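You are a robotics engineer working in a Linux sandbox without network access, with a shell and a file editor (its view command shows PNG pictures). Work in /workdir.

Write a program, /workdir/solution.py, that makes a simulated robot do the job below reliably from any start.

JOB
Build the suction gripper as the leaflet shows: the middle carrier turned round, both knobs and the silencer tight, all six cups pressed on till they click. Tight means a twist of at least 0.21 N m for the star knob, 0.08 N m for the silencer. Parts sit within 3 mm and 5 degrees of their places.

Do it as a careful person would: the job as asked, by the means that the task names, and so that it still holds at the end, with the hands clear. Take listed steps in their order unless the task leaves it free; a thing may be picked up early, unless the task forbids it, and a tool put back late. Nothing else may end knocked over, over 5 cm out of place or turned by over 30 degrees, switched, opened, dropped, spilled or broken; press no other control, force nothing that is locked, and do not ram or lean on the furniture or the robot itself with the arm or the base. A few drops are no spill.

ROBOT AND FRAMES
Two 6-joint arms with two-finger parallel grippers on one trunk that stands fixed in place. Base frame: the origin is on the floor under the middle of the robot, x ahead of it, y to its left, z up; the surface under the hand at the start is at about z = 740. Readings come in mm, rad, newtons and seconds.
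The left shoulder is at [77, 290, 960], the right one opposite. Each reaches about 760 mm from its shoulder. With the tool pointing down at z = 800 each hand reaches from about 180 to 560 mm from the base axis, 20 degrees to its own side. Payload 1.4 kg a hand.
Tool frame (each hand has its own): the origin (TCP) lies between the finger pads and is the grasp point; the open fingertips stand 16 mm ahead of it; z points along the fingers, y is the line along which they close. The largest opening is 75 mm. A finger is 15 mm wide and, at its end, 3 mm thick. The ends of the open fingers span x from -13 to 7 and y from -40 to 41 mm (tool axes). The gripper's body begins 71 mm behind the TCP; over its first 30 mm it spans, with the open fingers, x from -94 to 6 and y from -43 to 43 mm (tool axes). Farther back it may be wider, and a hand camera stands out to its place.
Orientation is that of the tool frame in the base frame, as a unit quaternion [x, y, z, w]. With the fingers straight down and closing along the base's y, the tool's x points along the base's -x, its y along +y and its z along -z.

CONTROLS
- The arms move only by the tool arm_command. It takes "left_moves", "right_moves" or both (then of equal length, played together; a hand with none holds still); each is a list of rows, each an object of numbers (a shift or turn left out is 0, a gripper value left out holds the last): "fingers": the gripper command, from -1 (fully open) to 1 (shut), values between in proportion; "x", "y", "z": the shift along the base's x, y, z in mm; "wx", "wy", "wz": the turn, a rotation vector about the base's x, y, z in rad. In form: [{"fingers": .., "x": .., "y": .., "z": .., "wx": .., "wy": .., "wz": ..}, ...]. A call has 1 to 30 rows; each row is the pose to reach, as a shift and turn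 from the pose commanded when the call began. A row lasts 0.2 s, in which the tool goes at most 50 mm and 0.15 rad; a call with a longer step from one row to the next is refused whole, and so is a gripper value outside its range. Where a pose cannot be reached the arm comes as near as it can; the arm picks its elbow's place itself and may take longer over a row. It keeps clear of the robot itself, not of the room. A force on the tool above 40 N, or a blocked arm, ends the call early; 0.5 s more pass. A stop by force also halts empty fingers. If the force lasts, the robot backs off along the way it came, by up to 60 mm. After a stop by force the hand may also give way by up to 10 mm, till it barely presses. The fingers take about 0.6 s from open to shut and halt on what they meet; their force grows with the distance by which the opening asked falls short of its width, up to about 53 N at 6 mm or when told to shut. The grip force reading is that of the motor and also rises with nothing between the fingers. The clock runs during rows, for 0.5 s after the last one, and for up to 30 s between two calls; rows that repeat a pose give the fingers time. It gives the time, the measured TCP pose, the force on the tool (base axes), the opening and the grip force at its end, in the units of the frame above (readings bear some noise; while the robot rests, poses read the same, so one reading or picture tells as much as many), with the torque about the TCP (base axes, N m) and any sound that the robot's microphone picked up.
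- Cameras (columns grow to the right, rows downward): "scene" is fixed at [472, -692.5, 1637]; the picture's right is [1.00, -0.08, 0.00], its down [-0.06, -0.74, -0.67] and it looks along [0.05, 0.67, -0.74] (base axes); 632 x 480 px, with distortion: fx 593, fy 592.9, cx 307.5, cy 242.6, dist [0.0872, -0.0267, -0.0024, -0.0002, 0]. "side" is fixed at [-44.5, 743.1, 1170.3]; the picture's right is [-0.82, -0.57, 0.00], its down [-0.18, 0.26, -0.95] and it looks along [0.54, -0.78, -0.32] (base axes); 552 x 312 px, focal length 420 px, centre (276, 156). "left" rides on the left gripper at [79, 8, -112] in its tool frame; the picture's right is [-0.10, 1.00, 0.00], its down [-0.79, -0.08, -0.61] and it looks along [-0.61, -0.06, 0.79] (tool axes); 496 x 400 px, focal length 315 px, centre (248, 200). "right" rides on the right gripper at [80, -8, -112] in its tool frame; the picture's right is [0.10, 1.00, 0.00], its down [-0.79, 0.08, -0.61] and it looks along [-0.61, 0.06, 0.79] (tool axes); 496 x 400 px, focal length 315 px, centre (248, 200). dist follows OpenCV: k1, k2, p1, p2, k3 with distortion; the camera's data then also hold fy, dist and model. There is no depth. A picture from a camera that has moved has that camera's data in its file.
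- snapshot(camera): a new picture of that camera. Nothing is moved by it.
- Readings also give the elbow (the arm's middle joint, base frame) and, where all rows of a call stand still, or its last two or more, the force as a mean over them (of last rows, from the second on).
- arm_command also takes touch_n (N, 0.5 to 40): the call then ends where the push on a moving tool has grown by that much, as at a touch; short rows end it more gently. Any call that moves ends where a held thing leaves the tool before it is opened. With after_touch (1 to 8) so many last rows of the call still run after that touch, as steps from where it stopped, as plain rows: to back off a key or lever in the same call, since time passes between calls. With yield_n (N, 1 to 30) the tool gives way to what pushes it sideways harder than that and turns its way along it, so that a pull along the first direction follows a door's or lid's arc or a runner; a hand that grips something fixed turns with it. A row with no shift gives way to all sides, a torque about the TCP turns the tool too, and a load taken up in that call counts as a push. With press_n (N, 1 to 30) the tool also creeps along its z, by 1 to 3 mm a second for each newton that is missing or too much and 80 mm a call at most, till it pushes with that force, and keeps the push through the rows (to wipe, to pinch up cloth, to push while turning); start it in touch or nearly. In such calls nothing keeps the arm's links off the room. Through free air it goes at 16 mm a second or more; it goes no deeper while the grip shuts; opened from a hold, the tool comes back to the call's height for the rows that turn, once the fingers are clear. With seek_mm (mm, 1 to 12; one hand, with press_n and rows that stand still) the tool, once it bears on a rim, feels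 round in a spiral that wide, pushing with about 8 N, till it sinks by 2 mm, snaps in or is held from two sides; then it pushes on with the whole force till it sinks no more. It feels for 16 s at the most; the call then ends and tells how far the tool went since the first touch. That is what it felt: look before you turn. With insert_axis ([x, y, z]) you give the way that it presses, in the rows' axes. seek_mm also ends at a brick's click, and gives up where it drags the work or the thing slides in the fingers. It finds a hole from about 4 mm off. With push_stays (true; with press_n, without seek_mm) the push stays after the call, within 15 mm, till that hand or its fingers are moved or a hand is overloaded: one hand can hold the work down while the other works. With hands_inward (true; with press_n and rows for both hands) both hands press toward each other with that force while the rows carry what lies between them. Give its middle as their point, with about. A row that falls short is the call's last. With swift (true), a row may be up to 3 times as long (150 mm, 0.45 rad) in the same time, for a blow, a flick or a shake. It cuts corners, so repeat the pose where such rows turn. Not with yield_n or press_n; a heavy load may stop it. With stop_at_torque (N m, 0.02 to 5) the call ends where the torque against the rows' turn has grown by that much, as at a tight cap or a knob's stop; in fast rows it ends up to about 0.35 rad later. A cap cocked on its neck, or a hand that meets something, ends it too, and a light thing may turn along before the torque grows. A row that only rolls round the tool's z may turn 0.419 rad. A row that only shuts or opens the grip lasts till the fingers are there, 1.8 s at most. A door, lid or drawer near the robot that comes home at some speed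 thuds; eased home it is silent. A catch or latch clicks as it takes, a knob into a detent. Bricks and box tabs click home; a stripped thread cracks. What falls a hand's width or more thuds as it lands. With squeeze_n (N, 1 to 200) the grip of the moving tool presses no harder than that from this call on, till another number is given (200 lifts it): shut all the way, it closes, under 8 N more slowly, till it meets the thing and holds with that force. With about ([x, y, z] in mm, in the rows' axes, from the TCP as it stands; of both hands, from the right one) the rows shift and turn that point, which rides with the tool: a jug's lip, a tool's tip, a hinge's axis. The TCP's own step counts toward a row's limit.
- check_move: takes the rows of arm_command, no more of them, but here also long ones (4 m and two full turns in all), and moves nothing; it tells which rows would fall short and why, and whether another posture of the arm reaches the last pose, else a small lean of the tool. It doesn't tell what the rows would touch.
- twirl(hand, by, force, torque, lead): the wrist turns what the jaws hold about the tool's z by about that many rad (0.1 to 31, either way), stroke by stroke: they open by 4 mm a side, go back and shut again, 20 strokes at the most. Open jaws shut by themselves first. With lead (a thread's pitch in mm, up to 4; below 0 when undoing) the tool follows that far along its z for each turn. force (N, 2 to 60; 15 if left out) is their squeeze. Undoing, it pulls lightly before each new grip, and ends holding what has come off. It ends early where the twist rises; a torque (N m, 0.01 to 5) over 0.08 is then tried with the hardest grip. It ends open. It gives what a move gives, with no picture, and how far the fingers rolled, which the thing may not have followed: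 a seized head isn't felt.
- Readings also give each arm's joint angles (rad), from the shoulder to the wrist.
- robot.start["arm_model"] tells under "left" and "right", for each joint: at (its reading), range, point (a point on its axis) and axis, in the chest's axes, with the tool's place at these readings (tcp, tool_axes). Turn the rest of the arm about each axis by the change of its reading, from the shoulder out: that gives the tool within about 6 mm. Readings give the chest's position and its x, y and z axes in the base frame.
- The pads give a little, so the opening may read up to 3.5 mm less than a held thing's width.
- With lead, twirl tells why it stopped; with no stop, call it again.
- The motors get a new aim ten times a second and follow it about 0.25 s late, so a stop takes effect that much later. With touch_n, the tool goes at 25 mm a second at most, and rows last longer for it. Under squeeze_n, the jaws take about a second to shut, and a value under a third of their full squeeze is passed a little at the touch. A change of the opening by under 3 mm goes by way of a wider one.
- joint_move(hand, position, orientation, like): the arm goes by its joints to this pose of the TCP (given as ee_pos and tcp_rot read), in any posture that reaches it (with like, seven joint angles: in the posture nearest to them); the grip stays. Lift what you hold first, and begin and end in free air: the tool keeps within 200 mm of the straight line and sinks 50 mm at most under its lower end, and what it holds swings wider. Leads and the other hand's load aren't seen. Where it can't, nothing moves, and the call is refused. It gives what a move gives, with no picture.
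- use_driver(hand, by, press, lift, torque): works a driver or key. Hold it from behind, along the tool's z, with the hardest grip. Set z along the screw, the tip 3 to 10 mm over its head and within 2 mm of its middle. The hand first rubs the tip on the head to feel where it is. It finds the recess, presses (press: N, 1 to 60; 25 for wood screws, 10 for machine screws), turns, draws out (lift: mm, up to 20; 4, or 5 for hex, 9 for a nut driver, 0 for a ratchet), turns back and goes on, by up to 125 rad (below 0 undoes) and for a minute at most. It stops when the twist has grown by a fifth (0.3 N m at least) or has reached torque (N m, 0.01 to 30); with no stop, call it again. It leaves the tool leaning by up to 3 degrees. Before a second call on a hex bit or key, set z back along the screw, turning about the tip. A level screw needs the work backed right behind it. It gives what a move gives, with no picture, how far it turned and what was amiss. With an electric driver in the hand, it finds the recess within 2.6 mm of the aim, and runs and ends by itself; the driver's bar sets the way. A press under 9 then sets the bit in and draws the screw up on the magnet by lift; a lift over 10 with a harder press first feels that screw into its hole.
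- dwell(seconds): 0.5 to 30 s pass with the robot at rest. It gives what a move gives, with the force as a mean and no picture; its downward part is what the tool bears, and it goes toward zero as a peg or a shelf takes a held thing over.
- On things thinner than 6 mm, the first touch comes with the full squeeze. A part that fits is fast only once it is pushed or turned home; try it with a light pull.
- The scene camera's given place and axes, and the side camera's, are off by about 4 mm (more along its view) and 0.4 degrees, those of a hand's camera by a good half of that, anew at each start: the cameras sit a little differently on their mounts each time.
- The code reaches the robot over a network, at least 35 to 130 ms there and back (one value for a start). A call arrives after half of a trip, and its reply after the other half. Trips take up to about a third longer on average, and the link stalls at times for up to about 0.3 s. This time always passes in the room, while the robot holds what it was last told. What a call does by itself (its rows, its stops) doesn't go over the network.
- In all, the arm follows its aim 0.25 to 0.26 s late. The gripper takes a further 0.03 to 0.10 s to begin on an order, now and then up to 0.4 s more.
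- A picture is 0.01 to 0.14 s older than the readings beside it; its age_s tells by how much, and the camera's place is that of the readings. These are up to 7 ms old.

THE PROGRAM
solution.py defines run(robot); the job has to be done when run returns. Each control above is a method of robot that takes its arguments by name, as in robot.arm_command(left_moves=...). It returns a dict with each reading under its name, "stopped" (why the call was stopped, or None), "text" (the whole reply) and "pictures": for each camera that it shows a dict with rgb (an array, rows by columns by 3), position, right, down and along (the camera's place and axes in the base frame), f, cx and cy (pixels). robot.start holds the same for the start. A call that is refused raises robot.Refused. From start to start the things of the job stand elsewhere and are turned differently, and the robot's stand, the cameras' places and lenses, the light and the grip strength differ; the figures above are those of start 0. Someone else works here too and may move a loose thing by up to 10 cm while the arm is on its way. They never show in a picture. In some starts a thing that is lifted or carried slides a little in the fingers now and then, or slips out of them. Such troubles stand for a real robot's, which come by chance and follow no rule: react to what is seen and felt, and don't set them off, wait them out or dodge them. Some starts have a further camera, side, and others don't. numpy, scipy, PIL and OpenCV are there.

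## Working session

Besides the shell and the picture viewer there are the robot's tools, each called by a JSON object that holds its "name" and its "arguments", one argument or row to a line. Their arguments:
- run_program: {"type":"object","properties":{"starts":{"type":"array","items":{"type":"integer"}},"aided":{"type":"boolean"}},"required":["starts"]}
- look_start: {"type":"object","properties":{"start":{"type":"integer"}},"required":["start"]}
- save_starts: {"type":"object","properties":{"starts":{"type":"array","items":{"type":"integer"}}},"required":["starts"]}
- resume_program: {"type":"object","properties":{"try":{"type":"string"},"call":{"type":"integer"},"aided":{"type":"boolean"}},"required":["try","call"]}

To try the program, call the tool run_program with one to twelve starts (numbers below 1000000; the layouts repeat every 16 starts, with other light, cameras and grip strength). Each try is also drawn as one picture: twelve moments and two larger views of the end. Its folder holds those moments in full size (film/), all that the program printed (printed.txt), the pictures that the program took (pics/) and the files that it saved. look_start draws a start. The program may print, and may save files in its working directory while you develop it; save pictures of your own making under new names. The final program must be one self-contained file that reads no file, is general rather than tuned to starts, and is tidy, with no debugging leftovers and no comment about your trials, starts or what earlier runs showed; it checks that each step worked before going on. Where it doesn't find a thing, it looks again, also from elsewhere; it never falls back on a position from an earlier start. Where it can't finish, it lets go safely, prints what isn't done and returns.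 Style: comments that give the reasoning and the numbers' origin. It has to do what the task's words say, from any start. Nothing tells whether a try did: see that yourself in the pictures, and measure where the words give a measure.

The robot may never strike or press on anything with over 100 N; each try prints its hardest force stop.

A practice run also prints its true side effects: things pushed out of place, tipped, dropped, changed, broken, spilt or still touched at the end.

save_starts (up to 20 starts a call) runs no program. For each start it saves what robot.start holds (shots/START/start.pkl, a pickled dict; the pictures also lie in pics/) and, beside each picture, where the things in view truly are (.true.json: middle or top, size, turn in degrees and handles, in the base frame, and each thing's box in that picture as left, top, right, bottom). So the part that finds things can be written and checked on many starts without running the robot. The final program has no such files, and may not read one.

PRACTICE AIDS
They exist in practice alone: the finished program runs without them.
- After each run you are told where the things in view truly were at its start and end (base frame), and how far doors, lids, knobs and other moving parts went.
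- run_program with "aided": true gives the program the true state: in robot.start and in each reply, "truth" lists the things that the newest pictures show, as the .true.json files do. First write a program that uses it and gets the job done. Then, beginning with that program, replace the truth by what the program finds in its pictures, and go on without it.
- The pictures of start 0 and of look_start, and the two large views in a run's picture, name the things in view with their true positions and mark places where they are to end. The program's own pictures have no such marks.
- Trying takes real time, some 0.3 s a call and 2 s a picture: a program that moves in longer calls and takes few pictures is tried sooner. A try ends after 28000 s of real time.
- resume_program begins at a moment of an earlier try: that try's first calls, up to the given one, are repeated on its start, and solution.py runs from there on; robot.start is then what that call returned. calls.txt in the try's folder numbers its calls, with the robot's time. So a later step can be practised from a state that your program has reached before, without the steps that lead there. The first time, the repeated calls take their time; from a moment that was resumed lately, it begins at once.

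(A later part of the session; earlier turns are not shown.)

View /workdir/v/a.png

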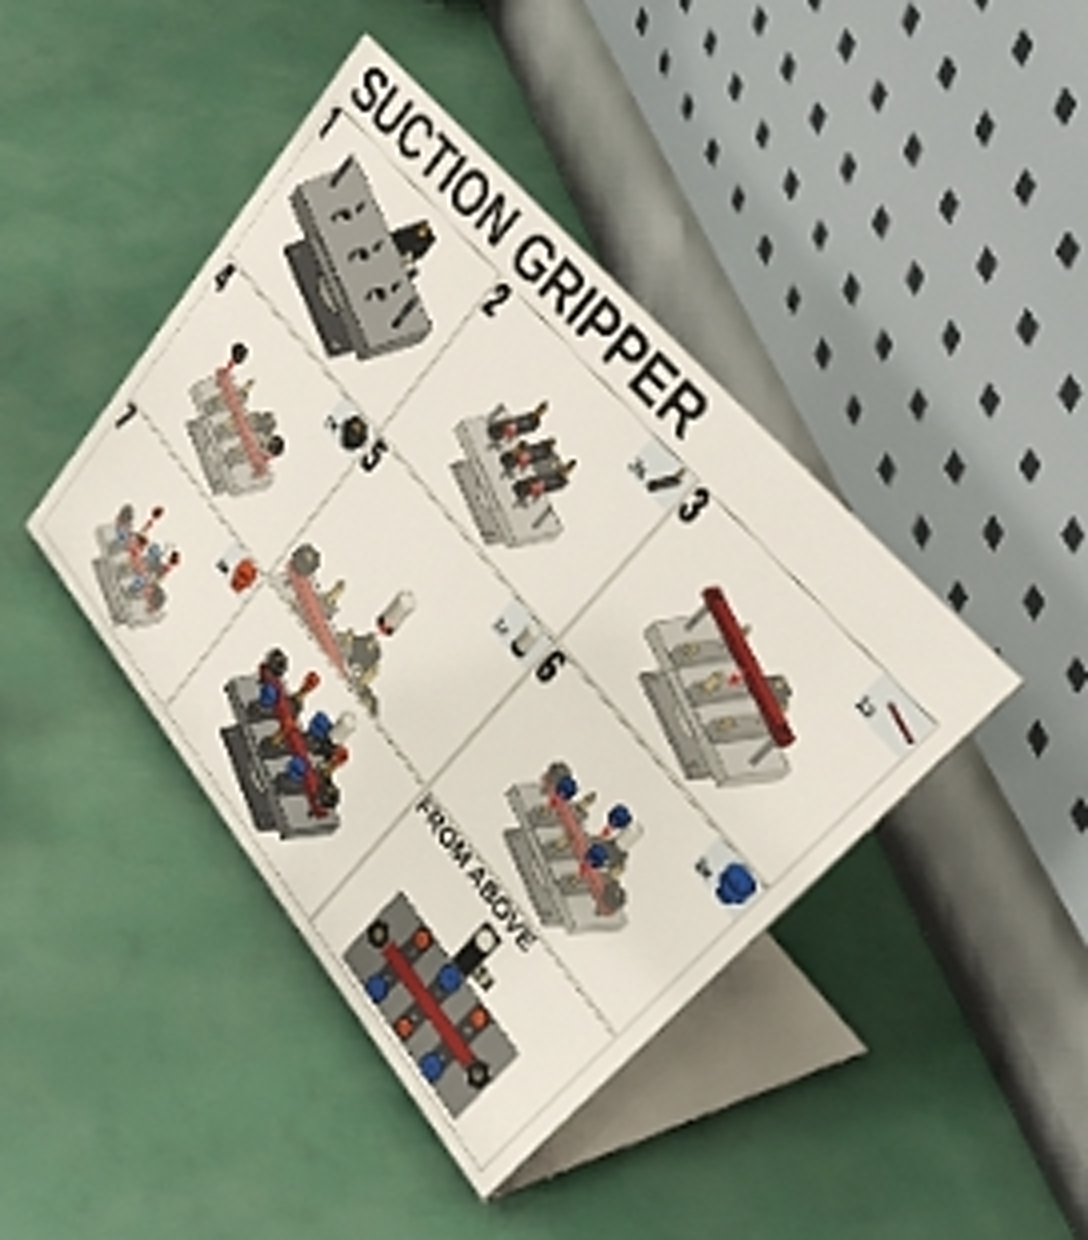

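View /workdir/v/m0.png

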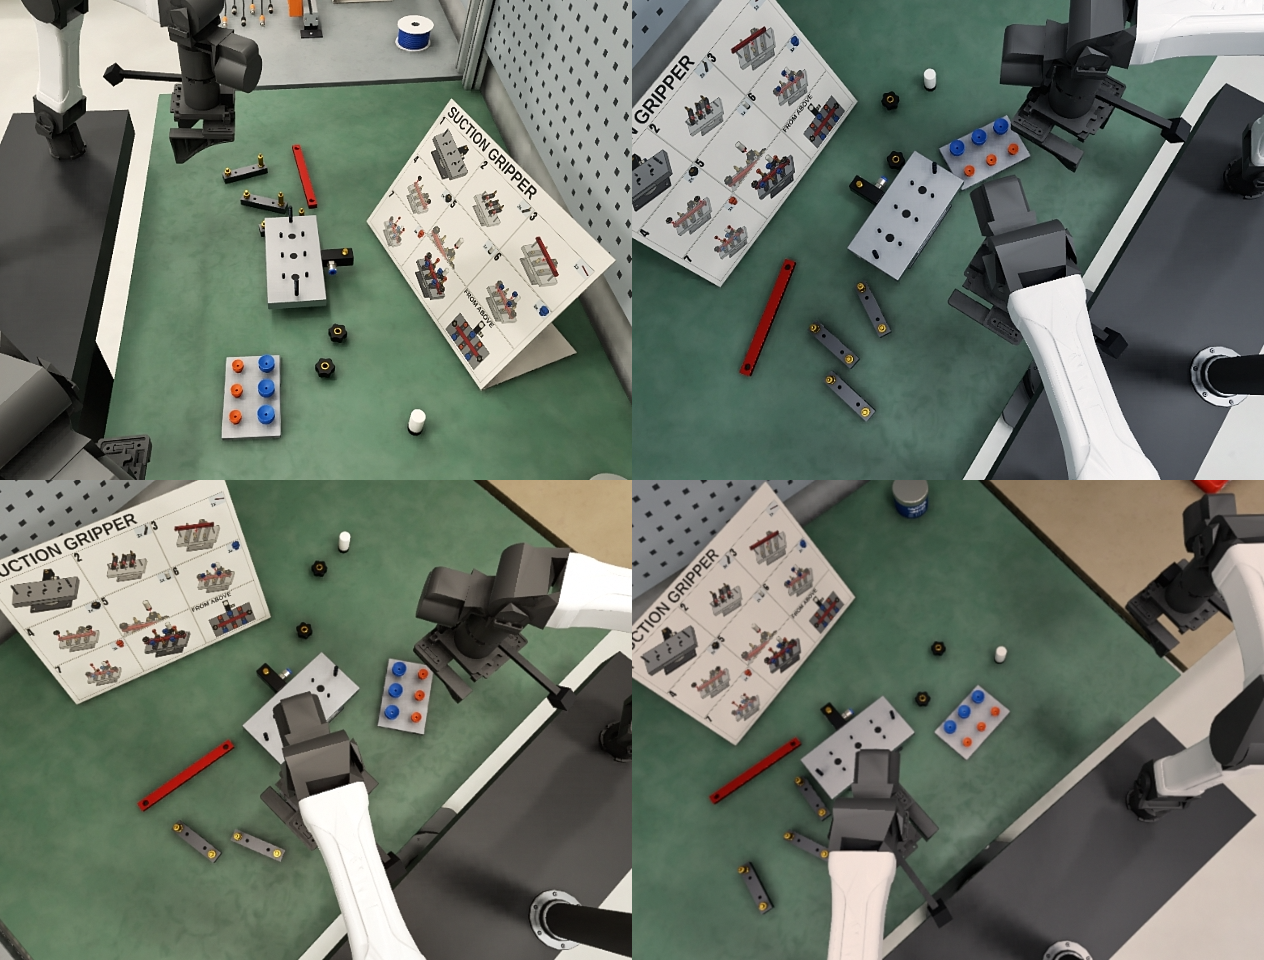

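View /workdir/v/m1.png

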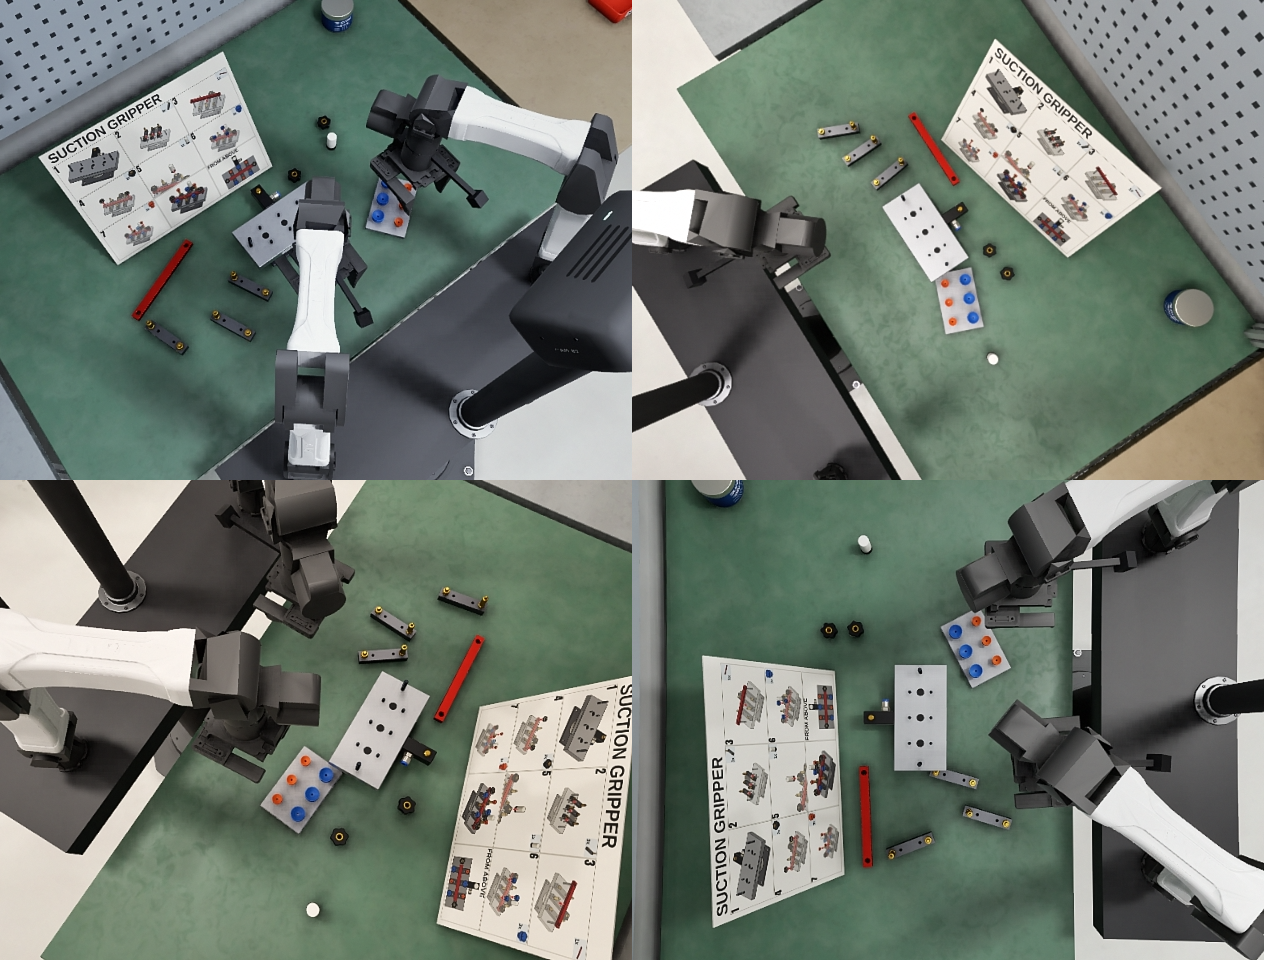

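View /workdir/v/m2.png

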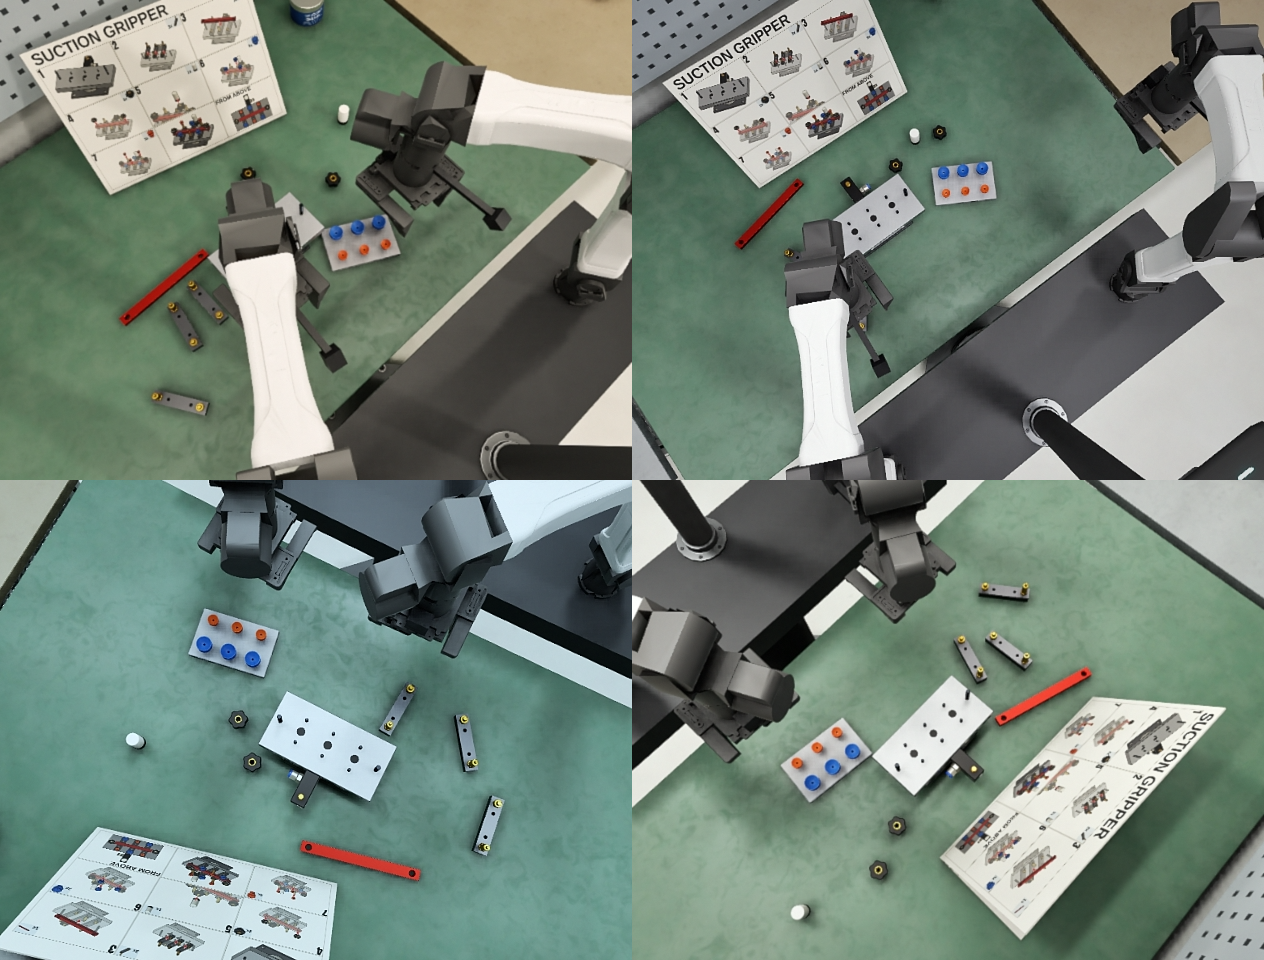

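View /workdir/v/m3.png

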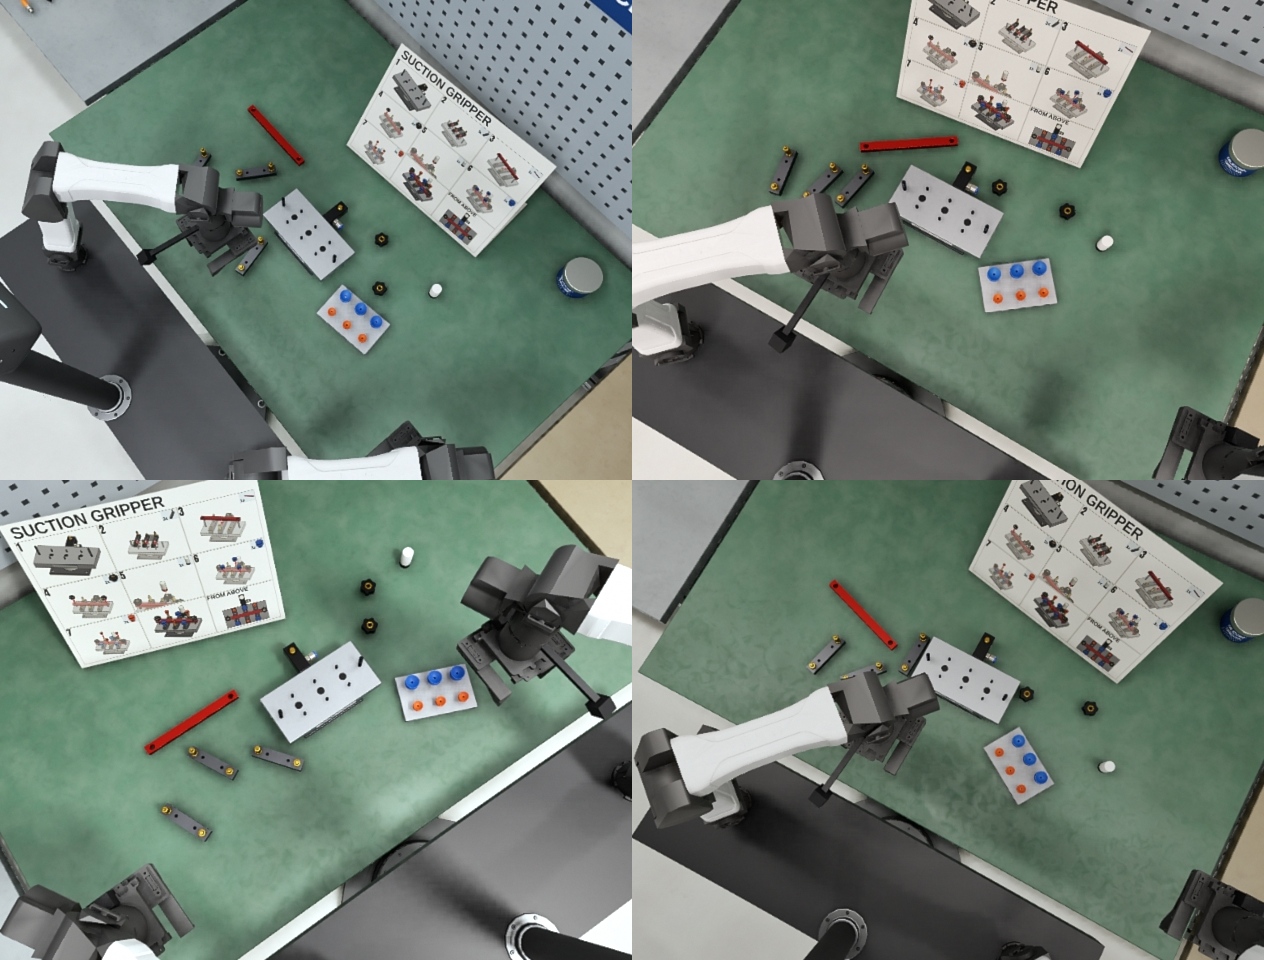

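```bash
cd /workdir; python3 -c "
import json,glob
for i in range(16):
    seen={}
    for f in glob.glob(f'shots/{i}/pics/*.true.json'):
        for t in json.load(open(f))['things']:
            seen[(t['name'],tuple(t['centre']))]=t
    print(i)
    for k,t in sorted(seen.items()):
        if 'suction cup' in k[0]: continue
        print('   ',t['name'],t['centre'],t['size'],t['yaw'],{a:b for a,b in t.items() if a not in ('name','centre','size','yaw','box','tilt','foot_top_z')})
"
```

```text
0
    clamp bar [540.0, 316.0, 746.0] [206.0, 18.0, 12.0] -83.0 {}
    cup carrier [408.0, 332.0, 766.0] [100.0, 22.0, 51.0] 17.0 {}
    cup carrier [448.0, 229.0, 766.0] [100.0, 22.0, 51.0] -22.0 {}
    cup carrier [486.0, 157.0, 766.0] [100.0, 22.0, 51.0] 10.0 {}
    peg board [416.0, -220.0, 748.0] [144.0, 92.0, 16.0] -92.0 {}
    silencer [671.0, -294.0, 762.0] [23.0, 23.0, 45.0] -81.0 {}
    star knob [539.0, -184.0, 751.0] [29.0, 34.0, 22.0] -99.0 {}
    star knob [568.0, -117.0, 751.0] [29.0, 34.0, 22.0] -106.0 {}
1
    clamp bar [609.0, 301.0, 746.0] [206.0, 18.0, 12.0] -76.0 {}
    cup carrier [416.0, 335.0, 766.0] [100.0, 22.0, 51.0] -9.0 {}
    cup carrier [465.0, 194.0, 766.0] [100.0, 22.0, 51.0] -30.0 {}
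    cup carrier [487.0, 280.0, 766.0] [100.0, 22.0, 51.0] -8.0 {}
    peg board [454.0, -157.0, 748.0] [144.0, 92.0, 16.0] -120.0 {}
    silencer [613.0, -218.0, 762.0] [23.0, 23.0, 45.0] -93.0 {}
    star knob [581.0, -54.0, 751.0] [29.0, 34.0, 22.0] -127.0 {}
    star knob [654.0, -146.0, 751.0] [29.0, 34.0, 22.0] -41.0 {}
2
    clamp bar [568.0, 270.0, 746.0] [206.0, 18.0, 12.0] -98.0 {}
    cup carrier [369.0, 161.0, 766.0] [100.0, 22.0, 51.0] -4.0 {}
    cup carrier [377.0, 264.0, 766.0] [100.0, 22.0, 51.0] 23.0 {}
    cup carrier [462.0, 339.0, 766.0] [100.0, 22.0, 51.0] 9.0 {}
    peg board [381.0, -144.0, 748.0] [144.0, 92.0, 16.0] -56.0 {}
    silencer [700.0, -292.0, 762.0] [23.0, 23.0, 45.0] -113.0 {}
    star knob [620.0, -96.0, 751.0] [29.0, 34.0, 22.0] -121.0 {}
    star knob [696.0, -215.0, 751.0] [29.0, 34.0, 22.0] -51.0 {}
3
    clamp bar [610.0, 219.0, 746.0] [206.0, 18.0, 12.0] -93.0 {}
    cup carrier [416.0, 227.0, 766.0] [100.0, 22.0, 51.0] 24.0 {}
    cup carrier [418.0, 349.0, 766.0] [100.0, 22.0, 51.0] -8.0 {}
    cup carrier [488.0, 165.0, 766.0] [100.0, 22.0, 51.0] -2.0 {}
    peg board [399.0, -191.0, 748.0] [144.0, 92.0, 16.0] -82.0 {}
    silencer [470.0, -334.0, 762.0] [23.0, 23.0, 45.0] -83.0 {}
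    star knob [505.0, -141.0, 751.0] [29.0, 34.0, 22.0] -98.0 {}
    star knob [573.0, -243.0, 751.0] [29.0, 34.0, 22.0] -106.0 {}
4
    clamp bar [573.0, 310.0, 746.0] [206.0, 18.0, 12.0] -67.0 {}
    cup carrier [392.0, 249.0, 766.0] [100.0, 22.0, 51.0] 24.0 {}
    cup carrier [442.0, 168.0, 766.0] [100.0, 22.0, 51.0] 25.0 {}
    cup carrier [457.0, 374.0, 766.0] [100.0, 22.0, 51.0] 18.0 {}
    peg board [404.0, -206.0, 748.0] [144.0, 92.0, 16.0] -53.0 {}
    silencer [617.0, -196.0, 762.0] [23.0, 23.0, 45.0] -58.0 {}
    star knob [600.0, -73.0, 751.0] [29.0, 34.0, 22.0] -69.0 {}
    star knob [673.0, -217.0, 751.0] [29.0, 34.0, 22.0] -80.0 {}
5
    clamp bar [633.0, 197.0, 746.0] [206.0, 18.0, 12.0] -91.0 {}
    cup carrier [462.0, 362.0, 766.0] [100.0, 22.0, 51.0] -24.0 {}
    cup carrier [482.0, 289.0, 766.0] [100.0, 22.0, 51.0] 2.0 {}
    cup carrier [508.0, 205.0, 766.0] [100.0, 22.0, 51.0] 7.0 {}
    peg board [479.0, -145.0, 748.0] [144.0, 92.0, 16.0] -112.0 {}
    silencer [471.0, -297.0, 762.0] [23.0, 23.0, 45.0] -81.0 {}
    star knob [606.0, -86.0, 751.0] [29.0, 34.0, 22.0] -92.0 {}
    star knob [610.0, -155.0, 751.0] [29.0, 34.0, 22.0] -77.0 {}
6
    clamp bar [586.0, 222.0, 746.0] [206.0, 18.0, 12.0] -88.0 {}
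    cup carrier [413.0, 264.0, 766.0] [100.0, 22.0, 51.0] -6.0 {}
    cup carrier [429.0, 187.0, 766.0] [100.0, 22.0, 51.0] 35.0 {}
    cup carrier [514.0, 383.0, 766.0] [100.0, 22.0, 51.0] 7.0 {}
    peg board [426.0, -136.0, 748.0] [144.0, 92.0, 16.0] -95.0 {}
    silencer [553.0, -311.0, 762.0] [23.0, 23.0, 45.0] -74.0 {}
    star knob [532.0, -179.0, 751.0] [29.0, 34.0, 22.0] -56.0 {}
    star knob [612.0, -65.0, 751.0] [29.0, 34.0, 22.0] -104.0 {}
7
    clamp bar [614.0, 232.0, 746.0] [206.0, 18.0, 12.0] -87.0 {}
    cup carrier [364.0, 233.0, 766.0] [100.0, 22.0, 51.0] -16.0 {}
    cup carrier [432.0, 151.0, 766.0] [100.0, 22.0, 51.0] -16.0 {}
    cup carrier [521.0, 292.0, 766.0] [100.0, 22.0, 51.0] 21.0 {}
    peg board [388.0, -118.0, 748.0] [144.0, 92.0, 16.0] -62.0 {}
    silencer [615.0, -323.0, 762.0] [23.0, 23.0, 45.0] -60.0 {}
    star knob [635.0, -153.0, 751.0] [29.0, 34.0, 22.0] -104.0 {}
    star knob [689.0, -150.0, 751.0] [29.0, 34.0, 22.0] -91.0 {}
8
    clamp bar [580.0, 228.0, 746.0] [206.0, 18.0, 12.0] -88.0 {}
    cup carrier [384.0, 337.0, 766.0] [100.0, 22.0, 51.0] 34.0 {}
    cup carrier [490.0, 248.0, 766.0] [100.0, 22.0, 51.0] -9.0 {}
    cup carrier [499.0, 187.0, 766.0] [100.0, 22.0, 51.0] 2.0 {}
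    peg board [390.0, -122.0, 748.0] [144.0, 92.0, 16.0] -117.0 {}
    silencer [628.0, -299.0, 762.0] [23.0, 23.0, 45.0] -52.0 {}
    star knob [529.0, -176.0, 751.0] [29.0, 34.0, 22.0] -42.0 {}
    star knob [658.0, -50.0, 751.0] [29.0, 34.0, 22.0] -88.0 {}
9
    clamp bar [666.0, 213.0, 746.0] [206.0, 18.0, 12.0] -78.0 {}
    cup carrier [359.0, 170.0, 766.0] [100.0, 22.0, 51.0] -35.0 {}
    cup carrier [419.0, 284.0, 766.0] [100.0, 22.0, 51.0] -1.0 {}
    cup carrier [521.0, 210.0, 766.0] [100.0, 22.0, 51.0] 26.0 {}
    peg board [455.0, -191.0, 748.0] [144.0, 92.0, 16.0] -120.0 {}
    silencer [611.0, -164.0, 762.0] [23.0, 23.0, 45.0] -125.0 {}
    star knob [583.0, -87.0, 751.0] [29.0, 34.0, 22.0] -75.0 {}
    star knob [586.0, -219.0, 751.0] [29.0, 34.0, 22.0] -57.0 {}
10
    clamp bar [643.0, 167.0, 746.0] [206.0, 18.0, 12.0] -76.0 {}
    cup carrier [377.0, 110.0, 766.0] [100.0, 22.0, 51.0] -3.0 {}
    cup carrier [377.0, 242.0, 766.0] [100.0, 22.0, 51.0] 35.0 {}
    cup carrier [490.0, 335.0, 766.0] [100.0, 22.0, 51.0] 6.0 {}
    peg board [404.0, -208.0, 748.0] [144.0, 92.0, 16.0] -80.0 {}
    silencer [641.0, -270.0, 762.0] [23.0, 23.0, 45.0] -99.0 {}
    star knob [526.0, -132.0, 751.0] [29.0, 34.0, 22.0] -86.0 {}
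    star knob [581.0, -74.0, 751.0] [29.0, 34.0, 22.0] -62.0 {}
11
    clamp bar [595.0, 237.0, 746.0] [206.0, 18.0, 12.0] -108.0 {}
    cup carrier [394.0, 352.0, 766.0] [100.0, 22.0, 51.0] 35.0 {}
    cup carrier [441.0, 198.0, 766.0] [100.0, 22.0, 51.0] -21.0 {}
    cup carrier [484.0, 263.0, 766.0] [100.0, 22.0, 51.0] 2.0 {}
    peg board [379.0, -131.0, 748.0] [144.0, 92.0, 16.0] -97.0 {}
    silencer [541.0, -343.0, 762.0] [23.0, 23.0, 45.0] -108.0 {}
    star knob [561.0, -131.0, 751.0] [29.0, 34.0, 22.0] -65.0 {}
    star knob [590.0, -207.0, 751.0] [29.0, 34.0, 22.0] -62.0 {}
12
    clamp bar [619.0, 300.0, 746.0] [206.0, 18.0, 12.0] -90.0 {}
    cup carrier [372.0, 85.0, 766.0] [100.0, 22.0, 51.0] 15.0 {}
    cup carrier [409.0, 351.0, 766.0] [100.0, 22.0, 51.0] 21.0 {}
    cup carrier [515.0, 249.0, 766.0] [100.0, 22.0, 51.0] -31.0 {}
    peg board [456.0, -181.0, 748.0] [144.0, 92.0, 16.0] -82.0 {}
    silencer [640.0, -255.0, 762.0] [23.0, 23.0, 45.0] -75.0 {}
    star knob [548.0, -168.0, 751.0] [29.0, 34.0, 22.0] -80.0 {}
    star knob [632.0, -82.0, 751.0] [29.0, 34.0, 22.0] -104.0 {}
13
    clamp bar [606.0, 174.0, 746.0] [206.0, 18.0, 12.0] -57.0 {}
    cup carrier [424.0, 369.0, 766.0] [100.0, 22.0, 51.0] 11.0 {}
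    cup carrier [440.0, 285.0, 766.0] [100.0, 22.0, 51.0] -13.0 {}
    cup carrier [468.0, 225.0, 766.0] [100.0, 22.0, 51.0] -10.0 {}
    peg board [448.0, -164.0, 748.0] [144.0, 92.0, 16.0] -53.0 {}
    silencer [603.0, -276.0, 762.0] [23.0, 23.0, 45.0] -90.0 {}
    star knob [610.0, -39.0, 751.0] [29.0, 34.0, 22.0] -121.0 {}
    star knob [630.0, -183.0, 751.0] [29.0, 34.0, 22.0] -58.0 {}
14
    clamp bar [603.0, 265.0, 746.0] [206.0, 18.0, 12.0] -90.0 {}
    cup carrier [442.0, 375.0, 766.0] [100.0, 22.0, 51.0] 24.0 {}
    cup carrier [447.0, 166.0, 766.0] [100.0, 22.0, 51.0] 38.0 {}
    cup carrier [510.0, 275.0, 766.0] [100.0, 22.0, 51.0] 28.0 {}
    peg board [382.0, -165.0, 748.0] [144.0, 92.0, 16.0] -113.0 {}
    silencer [646.0, -285.0, 762.0] [23.0, 23.0, 45.0] -72.0 {}
    star knob [568.0, -137.0, 751.0] [29.0, 34.0, 22.0] -86.0 {}
    star knob [639.0, -184.0, 751.0] [29.0, 34.0, 22.0] -75.0 {}
15
    clamp bar [533.0, 305.0, 746.0] [206.0, 18.0, 12.0] -108.0 {}
    cup carrier [414.0, 331.0, 766.0] [100.0, 22.0, 51.0] -14.0 {}
    cup carrier [415.0, 237.0, 766.0] [100.0, 22.0, 51.0] -41.0 {}
    cup carrier [508.0, 160.0, 766.0] [100.0, 22.0, 51.0] -2.0 {}
    peg board [398.0, -157.0, 748.0] [144.0, 92.0, 16.0] -121.0 {}
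    silencer [482.0, -320.0, 762.0] [23.0, 23.0, 45.0] -88.0 {}
    star knob [544.0, -101.0, 751.0] [29.0, 34.0, 22.0] -70.0 {}
    star knob [581.0, -236.0, 751.0] [29.0, 34.0, 22.0] -99.0 {}
```

```bash
cd /workdir; cat > solution.py <<'EOF'
import numpy as np, pickle
from scipy.spatial.transform import Rotation as Rot
DOWN=Rot.from_quat([0,1,0,0])
LOG=[]
class H:
    def __init__(s,robot,name):
        s.r=robot;s.n=name;s.last=robot.start
        s.p=np.array(robot.start[name+'_ee_pos']);s.R=Rot.from_quat(robot.start[name+'_tcp_rot'])
    def go(s,p,R,fingers=None,hold=1,step=40,**kw):
        p=np.array(p,float);d=p-s.p;w=(R*s.R.inv()).as_rotvec()
        n=int(max(np.linalg.norm(d)/step,np.linalg.norm(w)/0.14))+1
        rows=[]
        for i in list(range(1,n+1))+[n]*hold:
            k=i/n
            row=dict(zip(['x','y','z','wx','wy','wz'],map(float,np.r_[d*k,w*k])))
            if fingers is not None: row['fingers']=fingers
            rows.append(row)
        o=s.r.arm_command(**{s.n+'_moves':rows},**kw)
        s.p=p;s.R=R;s.last=o
        print('CMD',s.n,p,R.as_quat().round(3),'pics',list(o['pictures']));print(o['text'])
        LOG.append(o)
        return o
def pose(yaw=0,pitch=0):
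    return Rot.from_euler('z',yaw,degrees=True)*Rot.from_euler('y',-pitch,degrees=True)*DOWN
def run(robot):
    L=H(robot,'left');R=H(robot,'right')
    def snap(c):
        o=robot.snapshot(camera=c);LOG.append(o);print('SNAP',c,list(o))
    L.go([330,330,950],pose(0));snap('left')
    R.go([330,-330,950],pose(0));snap('right');snap('scene');snap('side')
    for y in (120,0,-100):
      for z in (980,900):
        L.go([650,y,z],pose(0,25));snap('left')
    L.go([520,30,950],pose(0,-20));snap('left')
    L.go([470,30,880],pose(0,0));snap('left')
    L.go([430,30,850],pose(0,0));snap('left')
    L.go([430,330,850],pose(0,0));snap('left')
    L.go([400,330,810],pose(0,0));snap('left')
    L.go([330,330,950],pose(0))
    R.go([400,-220,850],pose(0));snap('right')
    R.go([400,-220,800],pose(0));snap('right')
    R.go([520,-180,800],pose(0));snap('right')
    R.go([640,-294,830],pose(0));snap('right')
    pickle.dump(LOG,open('log.pkl','wb'))
EOF
```

```text
(no output)
```

{"name": "run_program", "arguments": {
  "starts": [0],
  "aided": true
}}

```text
start 0: the program ran to its end; ended at 27 s after 37 calls; force stops 1, the hardest at 40 N; side effects: none; picture: runs/002_start0/film.png
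truly, at the start (base frame, mm): cup carrier middle [486.0, 157.0, 766.0], turned 10.0 degrees; cup carrier middle [448.0, 229.0, 766.0], turned -22.0 degrees; cup carrier middle [408.0, 332.0, 766.0], turned 17.0 degrees; clamp bar middle [540.0, 316.0, 746.0], turned -83.0 degrees; large suction cup middle [442.0, -176.0, 762.0], turned -92.0 degrees; small suction cup middle [394.0, -174.0, 759.0], turned -92.0 degrees; large suction cup middle [440.0, -221.0, 762.0], turned -92.0 degrees; small suction cup middle [392.0, -219.0, 759.0], turned -92.0 degrees; large suction cup middle [439.0, -266.0, 762.0], turned -92.0 degrees; small suction cup middle [391.0, -264.0, 759.0], turned -92.0 degrees; star knob middle [539.0, -184.0, 751.0], turned -99.0 degrees; star knob middle [568.0, -117.0, 751.0], turned -106.0 degrees; silencer middle [671.0, -294.0, 762.0], turned -81.0 degrees; peg board middle [416.0, -220.0, 748.0], turned -92.0 degrees
truly, at the end (base frame, mm): cup carrier middle [486.0, 157.0, 766.0], turned 10.0 degrees; cup carrier middle [449.0, 237.0, 766.0], turned -31.0 degrees; cup carrier middle [402.0, 336.0, 766.0], turned 10.0 degrees; clamp bar middle [540.0, 316.0, 746.0], turned -83.0 degrees; large suction cup middle [442.0, -176.0, 762.0], turned -92.0 degrees; small suction cup middle [394.0, -174.0, 759.0], turned -92.0 degrees; large suction cup middle [440.0, -221.0, 762.0], turned -92.0 degrees; small suction cup middle [392.0, -219.0, 759.0], turned -92.0 degrees; large suction cup middle [439.0, -266.0, 762.0], turned -92.0 degrees; small suction cup middle [391.0, -264.0, 759.0], turned -92.0 degrees; star knob middle [539.0, -184.0, 751.0], turned -99.0 degrees; star knob middle [568.0, -117.0, 751.0], turned -106.0 degrees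; silencer middle [671.0, -294.0, 762.0], turned -81.0 degrees; peg board middle [416.0, -220.0, 748.0], turned -92.0 degrees; gripper leaflet middle [817.0, -8.0, 873.0], turned -72.0 degrees; silicone grease tin middle [905.0, -440.0, 770.0], turned -104.0 degrees
.004, 0.008]
right_ft_force: [-1.6, -0.7, 1.3]
right_ft_torque: [0.04, 0.06, 0.02]
right_gripper_width: 75.1
right_finger_force: 0.0
right_joint angles: [0.213, 0.597, 0.0, 1.751, 0.777, 1.566, 0.206]
right_elbow: [225.6, -261.9, 1175.4]
right joints allow a turn about the tool's z of: [1.92, -2.269]
chest position: [-0.2, -0.1, 959.9]
chest axes: [[1.0, 0.0, 0.0], [0.0, 1.0, 0.0], [0.0, 0.0, 1.0]]
stops so far: 1, the hardest at 40 N
SNAP right ['stopped', 'text', 'taken', 'truth', 'pictures']
CMD right [ 520. -180.  800.] [0. 1. 0. 0.] pics []
clock: 26.1
left_ee_pos: [314.7, 269.3, 864.1]
left_tcp_rot: [-0.003, 0.987, -0.071, 0.147]
left_ft_force: [2.5, 0.7, -0.8]
left_ft_torque: [0.07, -0.07, 0.02]
left_gripper_width: 75.4
left_finger_force: 0.2
left_joint angles: [0.026, -0.059, 0.0, 2.36, 0.543, 1.438, 0.052]
left_elbow: [61.7, 298.1, 1225.0]
right_ee_pos: [517.4, -179.4, 813.4]
right_tcp_rot: [-0.004, 1.0, 0.006, 0.011]
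right_ft_force: [6.4, 1.7, 1.8]
right_ft_torque: [0.04, 0.08, 0.07]
right_gripper_width: 75.1
right_finger_force: 0.1
right_joint angles: [0.234, 1.124, 0.0, 0.763, 1.229, 1.564, 0.227]
right_elbow: [311.6, -237.1, 1075.9]
right joints allow a turn about the tool's z of: [1.745, -2.269]
chest position: [-0.2, -0.1, 959.9]
chest axes: [[1.0, 0.0, 0.0], [0.0, 1.0, 0.0], [0.0, 0.0, 1.0]]
stops so far: 1, the hardest at 40 N
SNAP right ['stopped', 'text', 'taken', 'truth', 'pictures']
CMD right [ 640. -294.  830.] [0. 1. 0. 0.] pics []
clock: 27.1
left_ee_pos: [314.6, 269.3, 864.1]
left_tcp_rot: [-0.003, 0.987, -0.071, 0.147]
left_ft_force: [2.8, 1.2, -0.1]
left_ft_torque: [0.09, -0.02, -0.02]
left_gripper_width: 75.4
left_finger_force: 0.0
left_joint angles: [0.026, -0.059, 0.0, 2.36, 0.543, 1.438, 0.052]
left_elbow: [61.7, 298.1, 1225.0]
right_ee_pos: [530.6, -200.3, 806.8]
right_tcp_rot: [-0.001, 1.0, 0.001, -0.01]
right_ft_force: [3.3, 1.3, -0.4]
right_ft_torque: [0.01, 0.08, -0.04]
right_gripper_width: 75.1
right_finger_force: 0.1
right_joint angles: [0.19, 1.375, 0.0, 0.295, 1.491, 1.566, 0.187]
right_elbow: [334.4, -246.8, 1011.5]
right hand out of reach, approached as far as the arm can: row 2 (row 2: joint 4 at its end (1 is at the shoulder); short by 33.0 mm and 0.0 rad)
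right joints allow a turn about the tool's z of: [0.0, -2.269]
chest position: [-0.2, -0.1, 959.9]
chest axes: [[1.0, 0.0, 0.0], [0.0, 1.0, 0.0], [0.0, 0.0, 1.0]]
stops so far: 1, the hardest at 40 N
SNAP right ['stopped', 'text', 'taken', 'truth', 'pictures']
```

```bash
cd /workdir; ls runs/002_start0 runs/002_start0/pics | head -80; grep -v -E "chest|elbow|finger_force|gripper_width|ft_torque" runs/002_start0/printed.txt | cut -c1-400 | grep -E "CMD|left_ee|left_tcp|left_joint|left_ft_f|reach|stop|allow" | head -120
```

```text
runs/002_start0:
calls.txt
film
film.png
log.pkl
pics
printed.txt
solution.py

runs/002_start0/pics:
000_left.json
000_left.png
000_right.json
000_right.png
000_scene.json
000_scene.png
000_side.json
000_side.png
002_left.json
002_left.png
004_right.json
004_right.png
005_scene.json
005_scene.png
006_side.json
006_side.png
008_left.json
008_left.png
010_left.json
010_left.png
012_left.json
012_left.png
015_left.json
015_left.png
017_left.json
017_left.png
019_left.json
019_left.png
021_left.json
021_left.png
024_left.json
024_left.png
026_left.json
026_left.png
028_left.json
028_left.png
030_left.json
030_left.png
034_right.json
034_right.png
036_right.json
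036_right.png
038_right.json
038_right.png
041_right.json
041_right.png
CMD left [330. 330. 950.] [0. 1. 0. 0.] pics []
left_ee_pos: [331.3, 327.3, 954.2]
left_tcp_rot: [-0.002, 1.0, 0.0, 0.005]
left_ft_force: [0.4, -0.8, 1.5]
left_joint angles: [-0.089, 0.164, 0.0, 1.749, 1.218, 1.571, -0.084]
left joints allow a turn about the tool's z of: [2.094, -2.269]
SNAP left ['stopped', 'text', 'taken', 'truth', 'pictures']
CMD right [ 330. -330.  950.] [0. 1. 0. 0.] pics []
left_ee_pos: [331.2, 327.4, 954.1]
left_tcp_rot: [-0.002, 1.0, 0.0, 0.005]
left_ft_force: [0.0, 0.1, 2.1]
left_joint angles: [-0.089, 0.164, 0.0, 1.749, 1.218, 1.571, -0.084]
right joints allow a turn about the tool's z of: [2.269, -2.094]
SNAP right ['stopped', 'text', 'taken', 'truth', 'pictures']
SNAP scene ['stopped', 'text', 'taken', 'truth', 'pictures']
SNAP side ['stopped', 'text', 'taken', 'truth', 'pictures']
CMD left [650. 120. 980.] [0.    0.976 0.    0.216] pics []
left_ee_pos: [576.6, 184.2, 987.0]
left_tcp_rot: [0.001, 0.975, -0.023, 0.223]
left_ft_force: [-8.3, 2.7, -4.1]
left_joint angles: [0.22, 0.972, 0.0, 0.374, 1.346, 1.623, 0.206]
left hand out of reach, approached as far as the arm can: row 7 (row 7: joint 4 at its end (1 is at the shoulder); short by 15.0 mm and 0.017 rad)
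left joints allow a turn about the tool's z of: [2.269, -1.745]
SNAP left ['stopped', 'text', 'taken', 'truth', 'pictures']
CMD left [650. 120. 900.] [0.    0.976 0.    0.216] pics []
left_ee_pos: [537.2, 193.0, 871.4]
left_tcp_rot: [0.003, 0.993, 0.002, 0.117]
left_ft_force: [14.7, -3.3, 0.8]
left_joint angles: [0.22, 0.888, 0.0, 0.965, 1.059, 1.625, 0.208]
left joints allow a turn about the tool's z of: [2.269, -1.745]
SNAP left ['stopped', 'text', 'taken', 'truth', 'pictures']
CMD left [650.   0. 980.] [0.    0.976 0.    0.216] pics []
left_ee_pos: [572.1, 109.4, 953.2]
left_tcp_rot: [0.0, 0.975, -0.033, 0.219]
left_ft_force: [-8.7, 3.3, -3.3]
left_joint angles: [0.358, 1.054, 0.0, 0.356, 1.293, 1.662, 0.339]
left hand out of reach, approached as far as the arm can: row 3 (row 3: joint 4 at its end (1 is at the shoulder); short by 26.0 mm and 0.0 rad)
left joints allow a turn about the tool's z of: [0.0, 0.0]
SNAP left ['stopped', 'text', 'taken', 'truth', 'pictures']
CMD left [650.   0. 900.] [0.    0.976 0.    0.216] pics []
left_ee_pos: [534.8, 122.3, 835.5]
left_tcp_rot: [0.004, 0.993, 0.005, 0.118]
left_ft_force: [13.5, -5.2, -0.1]
left_joint angles: [0.36, 1.009, 0.0, 0.885, 1.026, 1.662, 0.342]
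left joints allow a turn about the tool's z of: [2.443, -1.745]
SNAP left ['stopped', 'text', 'taken', 'truth', 'pictures']
CMD left [ 650. -100.  980.] [0.    0.976 0.    0.216] pics []
left_ee_pos: [559.2, 71.1, 896.2]
left_tcp_rot: [0.0, 0.984, -0.021, 0.18]
left_ft_force: [-4.3, 2.2, -1.0]
left_joint angles: [0.431, 1.183, 0.0, 0.316, 1.293, 1.681, 0.414]
left hand out of reach, approached as far as the arm can: row 2 (row 2: the arm can't take that pose from this posture; short by 7.0 mm and 0.0 rad)
left joints allow a turn about the tool's z of: [0.0, -0.175]
SNAP left ['stopped', 'text', 'taken', 'truth', 'pictures']
CMD left [ 650. -100.  900.] [0.    0.976 0.    0.216] pics []
left_ee_pos: [524.0, 84.9, 826.1]
left_tcp_rot: [0.005, 0.994, 0.009, 0.112]
left_ft_force: [8.5, -2.8, 7.0]
left_joint angles: [0.435, 1.072, 0.0, 0.805, 1.068, 1.679, 0.414]
left joints allow a turn about the tool's z of: [2.443, -1.571]
SNAP left ['stopped', 'text', 'taken', 'truth', 'pictures']
CMD left [520.  30. 950.] [ 0.     0.985  0.    -0.174] pics []
left_ee_pos: [487.6, 147.5, 826.2]
left_tcp_rot: [0.001, 0.999, -0.036, -0.039]
left_ft_force: [-4.5, -1.9, -3.9]
left_joint angles: [0.283, 1.11, 0.0, 0.761, 1.325, 1.48, 0.278]
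left hand out of reach, approached as far as the arm can: row 5 (row 5: joint 4 at its end (1 is at the shoulder); short by 21.0 mm and 0.087 rad)
left joints allow a turn about the tool's z of: [2.269, -1.745]
SNAP left ['stopped', 'text', 'taken', 'truth', 'pictures']
CMD left [470.  30. 880.] [0. 1. 0. 0.] pics []
left_ee_pos: [424.2, 155.4, 796.6]
left_tcp_rot: [-0.004, 0.996, -0.039, 0.084]
left_ft_force: [7.7, -1.1, 9.1]
left_joint angles: [0.332, 0.623, 0.0, 1.747, 0.585, 1.552, 0.344]
left joints allow a turn about the tool's z of: [2.443, -1.745]
SNAP left ['stopped', 'text', 'taken', 'truth', 'pictures']
CMD left [430.  30. 850.] [0. 1. 0. 0.] pics []
left_ee_pos: [446.0, 144.2, 813.7]
left_tcp_rot: [-0.021, 0.976, -0.08, 0.199]
left_ft_force: [4.2, 5.6, 25.7]
left_joint angles: [0.34, 0.494, 0.0, 1.923, 0.291, 1.56, 0.384]
left joints allow a turn about the tool's z of: [2.443, -1.745]
SNAP left ['stopped', 'text', 'taken', 'truth', 'pictures']
CMD left [430. 330. 850.] [0. 1. 0. 0.] pics []
left_ee_pos: [414.4, 270.4, 768.4]
left_tcp_rot: [-0.009, 0.986, -0.076, 0.145]
left_ft_force: [3.4, 2.6, 1.3]
left_joint angles: [0.009, 0.518, 0.0, 2.087, 0.241, 1.424, 0.049]
left joints allow a turn about the tool's z of: [2.094, -2.094]
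stops so far: 1, the hardest at 40 N
stopped in row 5 (left hand): the force on the tool passed its limit at 40 N (the readings are from after the stop); the commanded pose is now the measured one
SNAP left ['stopped', 'text', 'taken', 'truth', 'pictures']
CMD left [400. 330. 810.] [0. 1. 0. 0.] pics []
left_ee_pos: [411.3, 270.7, 764.3]
left_tcp_rot: [-0.005, 0.981, -0.068, 0.184]
left_ft_force: [-3.0, -0.1, 30.6]
left_joint angles: [0.017, 0.478, 0.0, 2.197, 0.091, 1.447, 0.051]
left joints allow a turn about the tool's z of: [2.094, -2.094]
stops so far: 1, the hardest at 40 N
SNAP left ['stopped', 'text', 'taken', 'truth', 'pictures']
CMD left [330. 330. 950.] [0. 1. 0. 0.] pics []
left_ee_pos: [314.7, 269.4, 864.1]
left_tcp_rot: [-0.003, 0.987, -0.071, 0.147]
left_ft_force: [2.7, 0.2, -0.3]
left_joint angles: [0.026, -0.059, 0.0, 2.358, 0.543, 1.438, 0.052]
left joints allow a turn about the tool's z of: [2.269, -2.094]
stops so far: 1, the hardest at 40 N
CMD right [ 400. -220.  850.] [0. 1. 0. 0.] pics []
left_ee_pos: [314.7, 269.4, 864.1]
left_tcp_rot: [-0.003, 0.987, -0.071, 0.147]
left_ft_force: [2.6, 0.1, -1.9]
left_joint angles: [0.026, -0.059, 0.0, 2.36, 0.541, 1.438, 0.052]
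right joints allow a turn about the tool's z of: [1.92, -2.269]
stops so far: 1, the hardest at 40 N
SNAP right ['stopped', 'text', 'taken', 'truth', 'pictures']
CMD right [ 400. -220.  800.] [0. 1. 0. 0.] pics []
left_ee_pos: [314.7, 269.3, 864.1]
left_tcp_rot: [-0.003, 0.987, -0.071, 0.147]
left_ft_force: [1.5, -0.2, -1.6]
left_joint angles: [0.026, -0.059, 0.0, 2.36, 0.543, 1.438, 0.052]
```

View /workdir/runs/002_start0/film.png

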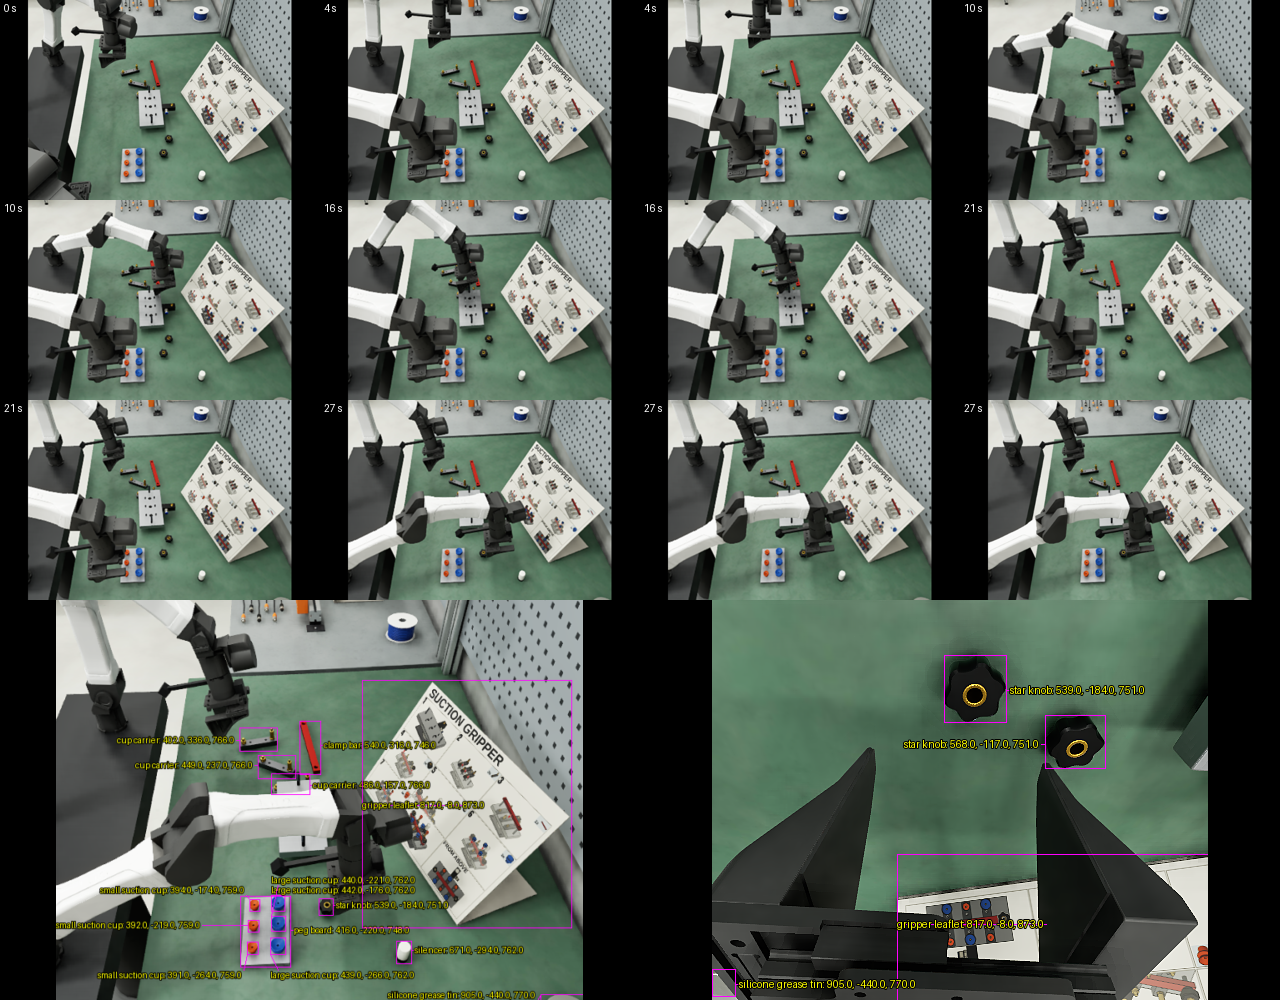

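```bash
cd /workdir; cat > mont.py <<'EOF'
import sys,cv2,numpy as np
def mont(files,out,cols=3,scale=1.0,rot=False):
    ims=[]
    for f in files:
        im=cv2.imread(f) if isinstance(f,str) else f
        if rot: im=im[::-1,::-1].copy()
        if scale!=1: im=cv2.resize(im,None,fx=scale,fy=scale,interpolation=cv2.INTER_CUBIC if scale>1 else cv2.INTER_AREA)
        if isinstance(f,str): cv2.putText(im,f.split('/')[-1],(3,14),0,0.5,(0,255,255),1)
        ims.append(im)
    h=max(i.shape[0] for i in ims);w=max(i.shape[1] for i in ims)
    rows=(len(ims)+cols-1)//cols
    M=np.zeros((rows*h,cols*w,3),np.uint8)
    for k,i in enumerate(ims):
        M[k//cols*h:k//cols*h+i.shape[0],k%cols*w:k%cols*w+i.shape[1]]=i
    cv2.imwrite(out,M)
if __name__=='__main__':
    mont(sys.argv[4:],sys.argv[1],int(sys.argv[2]),float(sys.argv[3]))
EOF
P=runs/002_start0/pics; python3 mont.py v/a.png 3 1 $P/008_left.png $P/012_left.png $P/015_left.png $P/017_left.png $P/019_left.png $P/021_left.png $P/024_left.png $P/028_left.png $P/036_right.png; cat runs/002_start0/calls.txt | head -20
```

```text
1 2.0 s arm_command
2 2.1 s snapshot
3 3.8 s arm_command
4 3.9 s snapshot
5 4.0 s snapshot
6 4.0 s snapshot
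7 6.0 s arm_command
8 6.0 s snapshot
9 7.4 s arm_command
10 7.5 s snapshot
11 8.6 s arm_command
12 8.7 s snapshot
13 10.1 s arm_command
14 10.1 s snapshot
15 11.1 s arm_command
16 11.2 s snapshot
17 12.7 s arm_command
18 12.7 s snapshot
19 14.3 s arm_command
20 14.3 s snapshot
```

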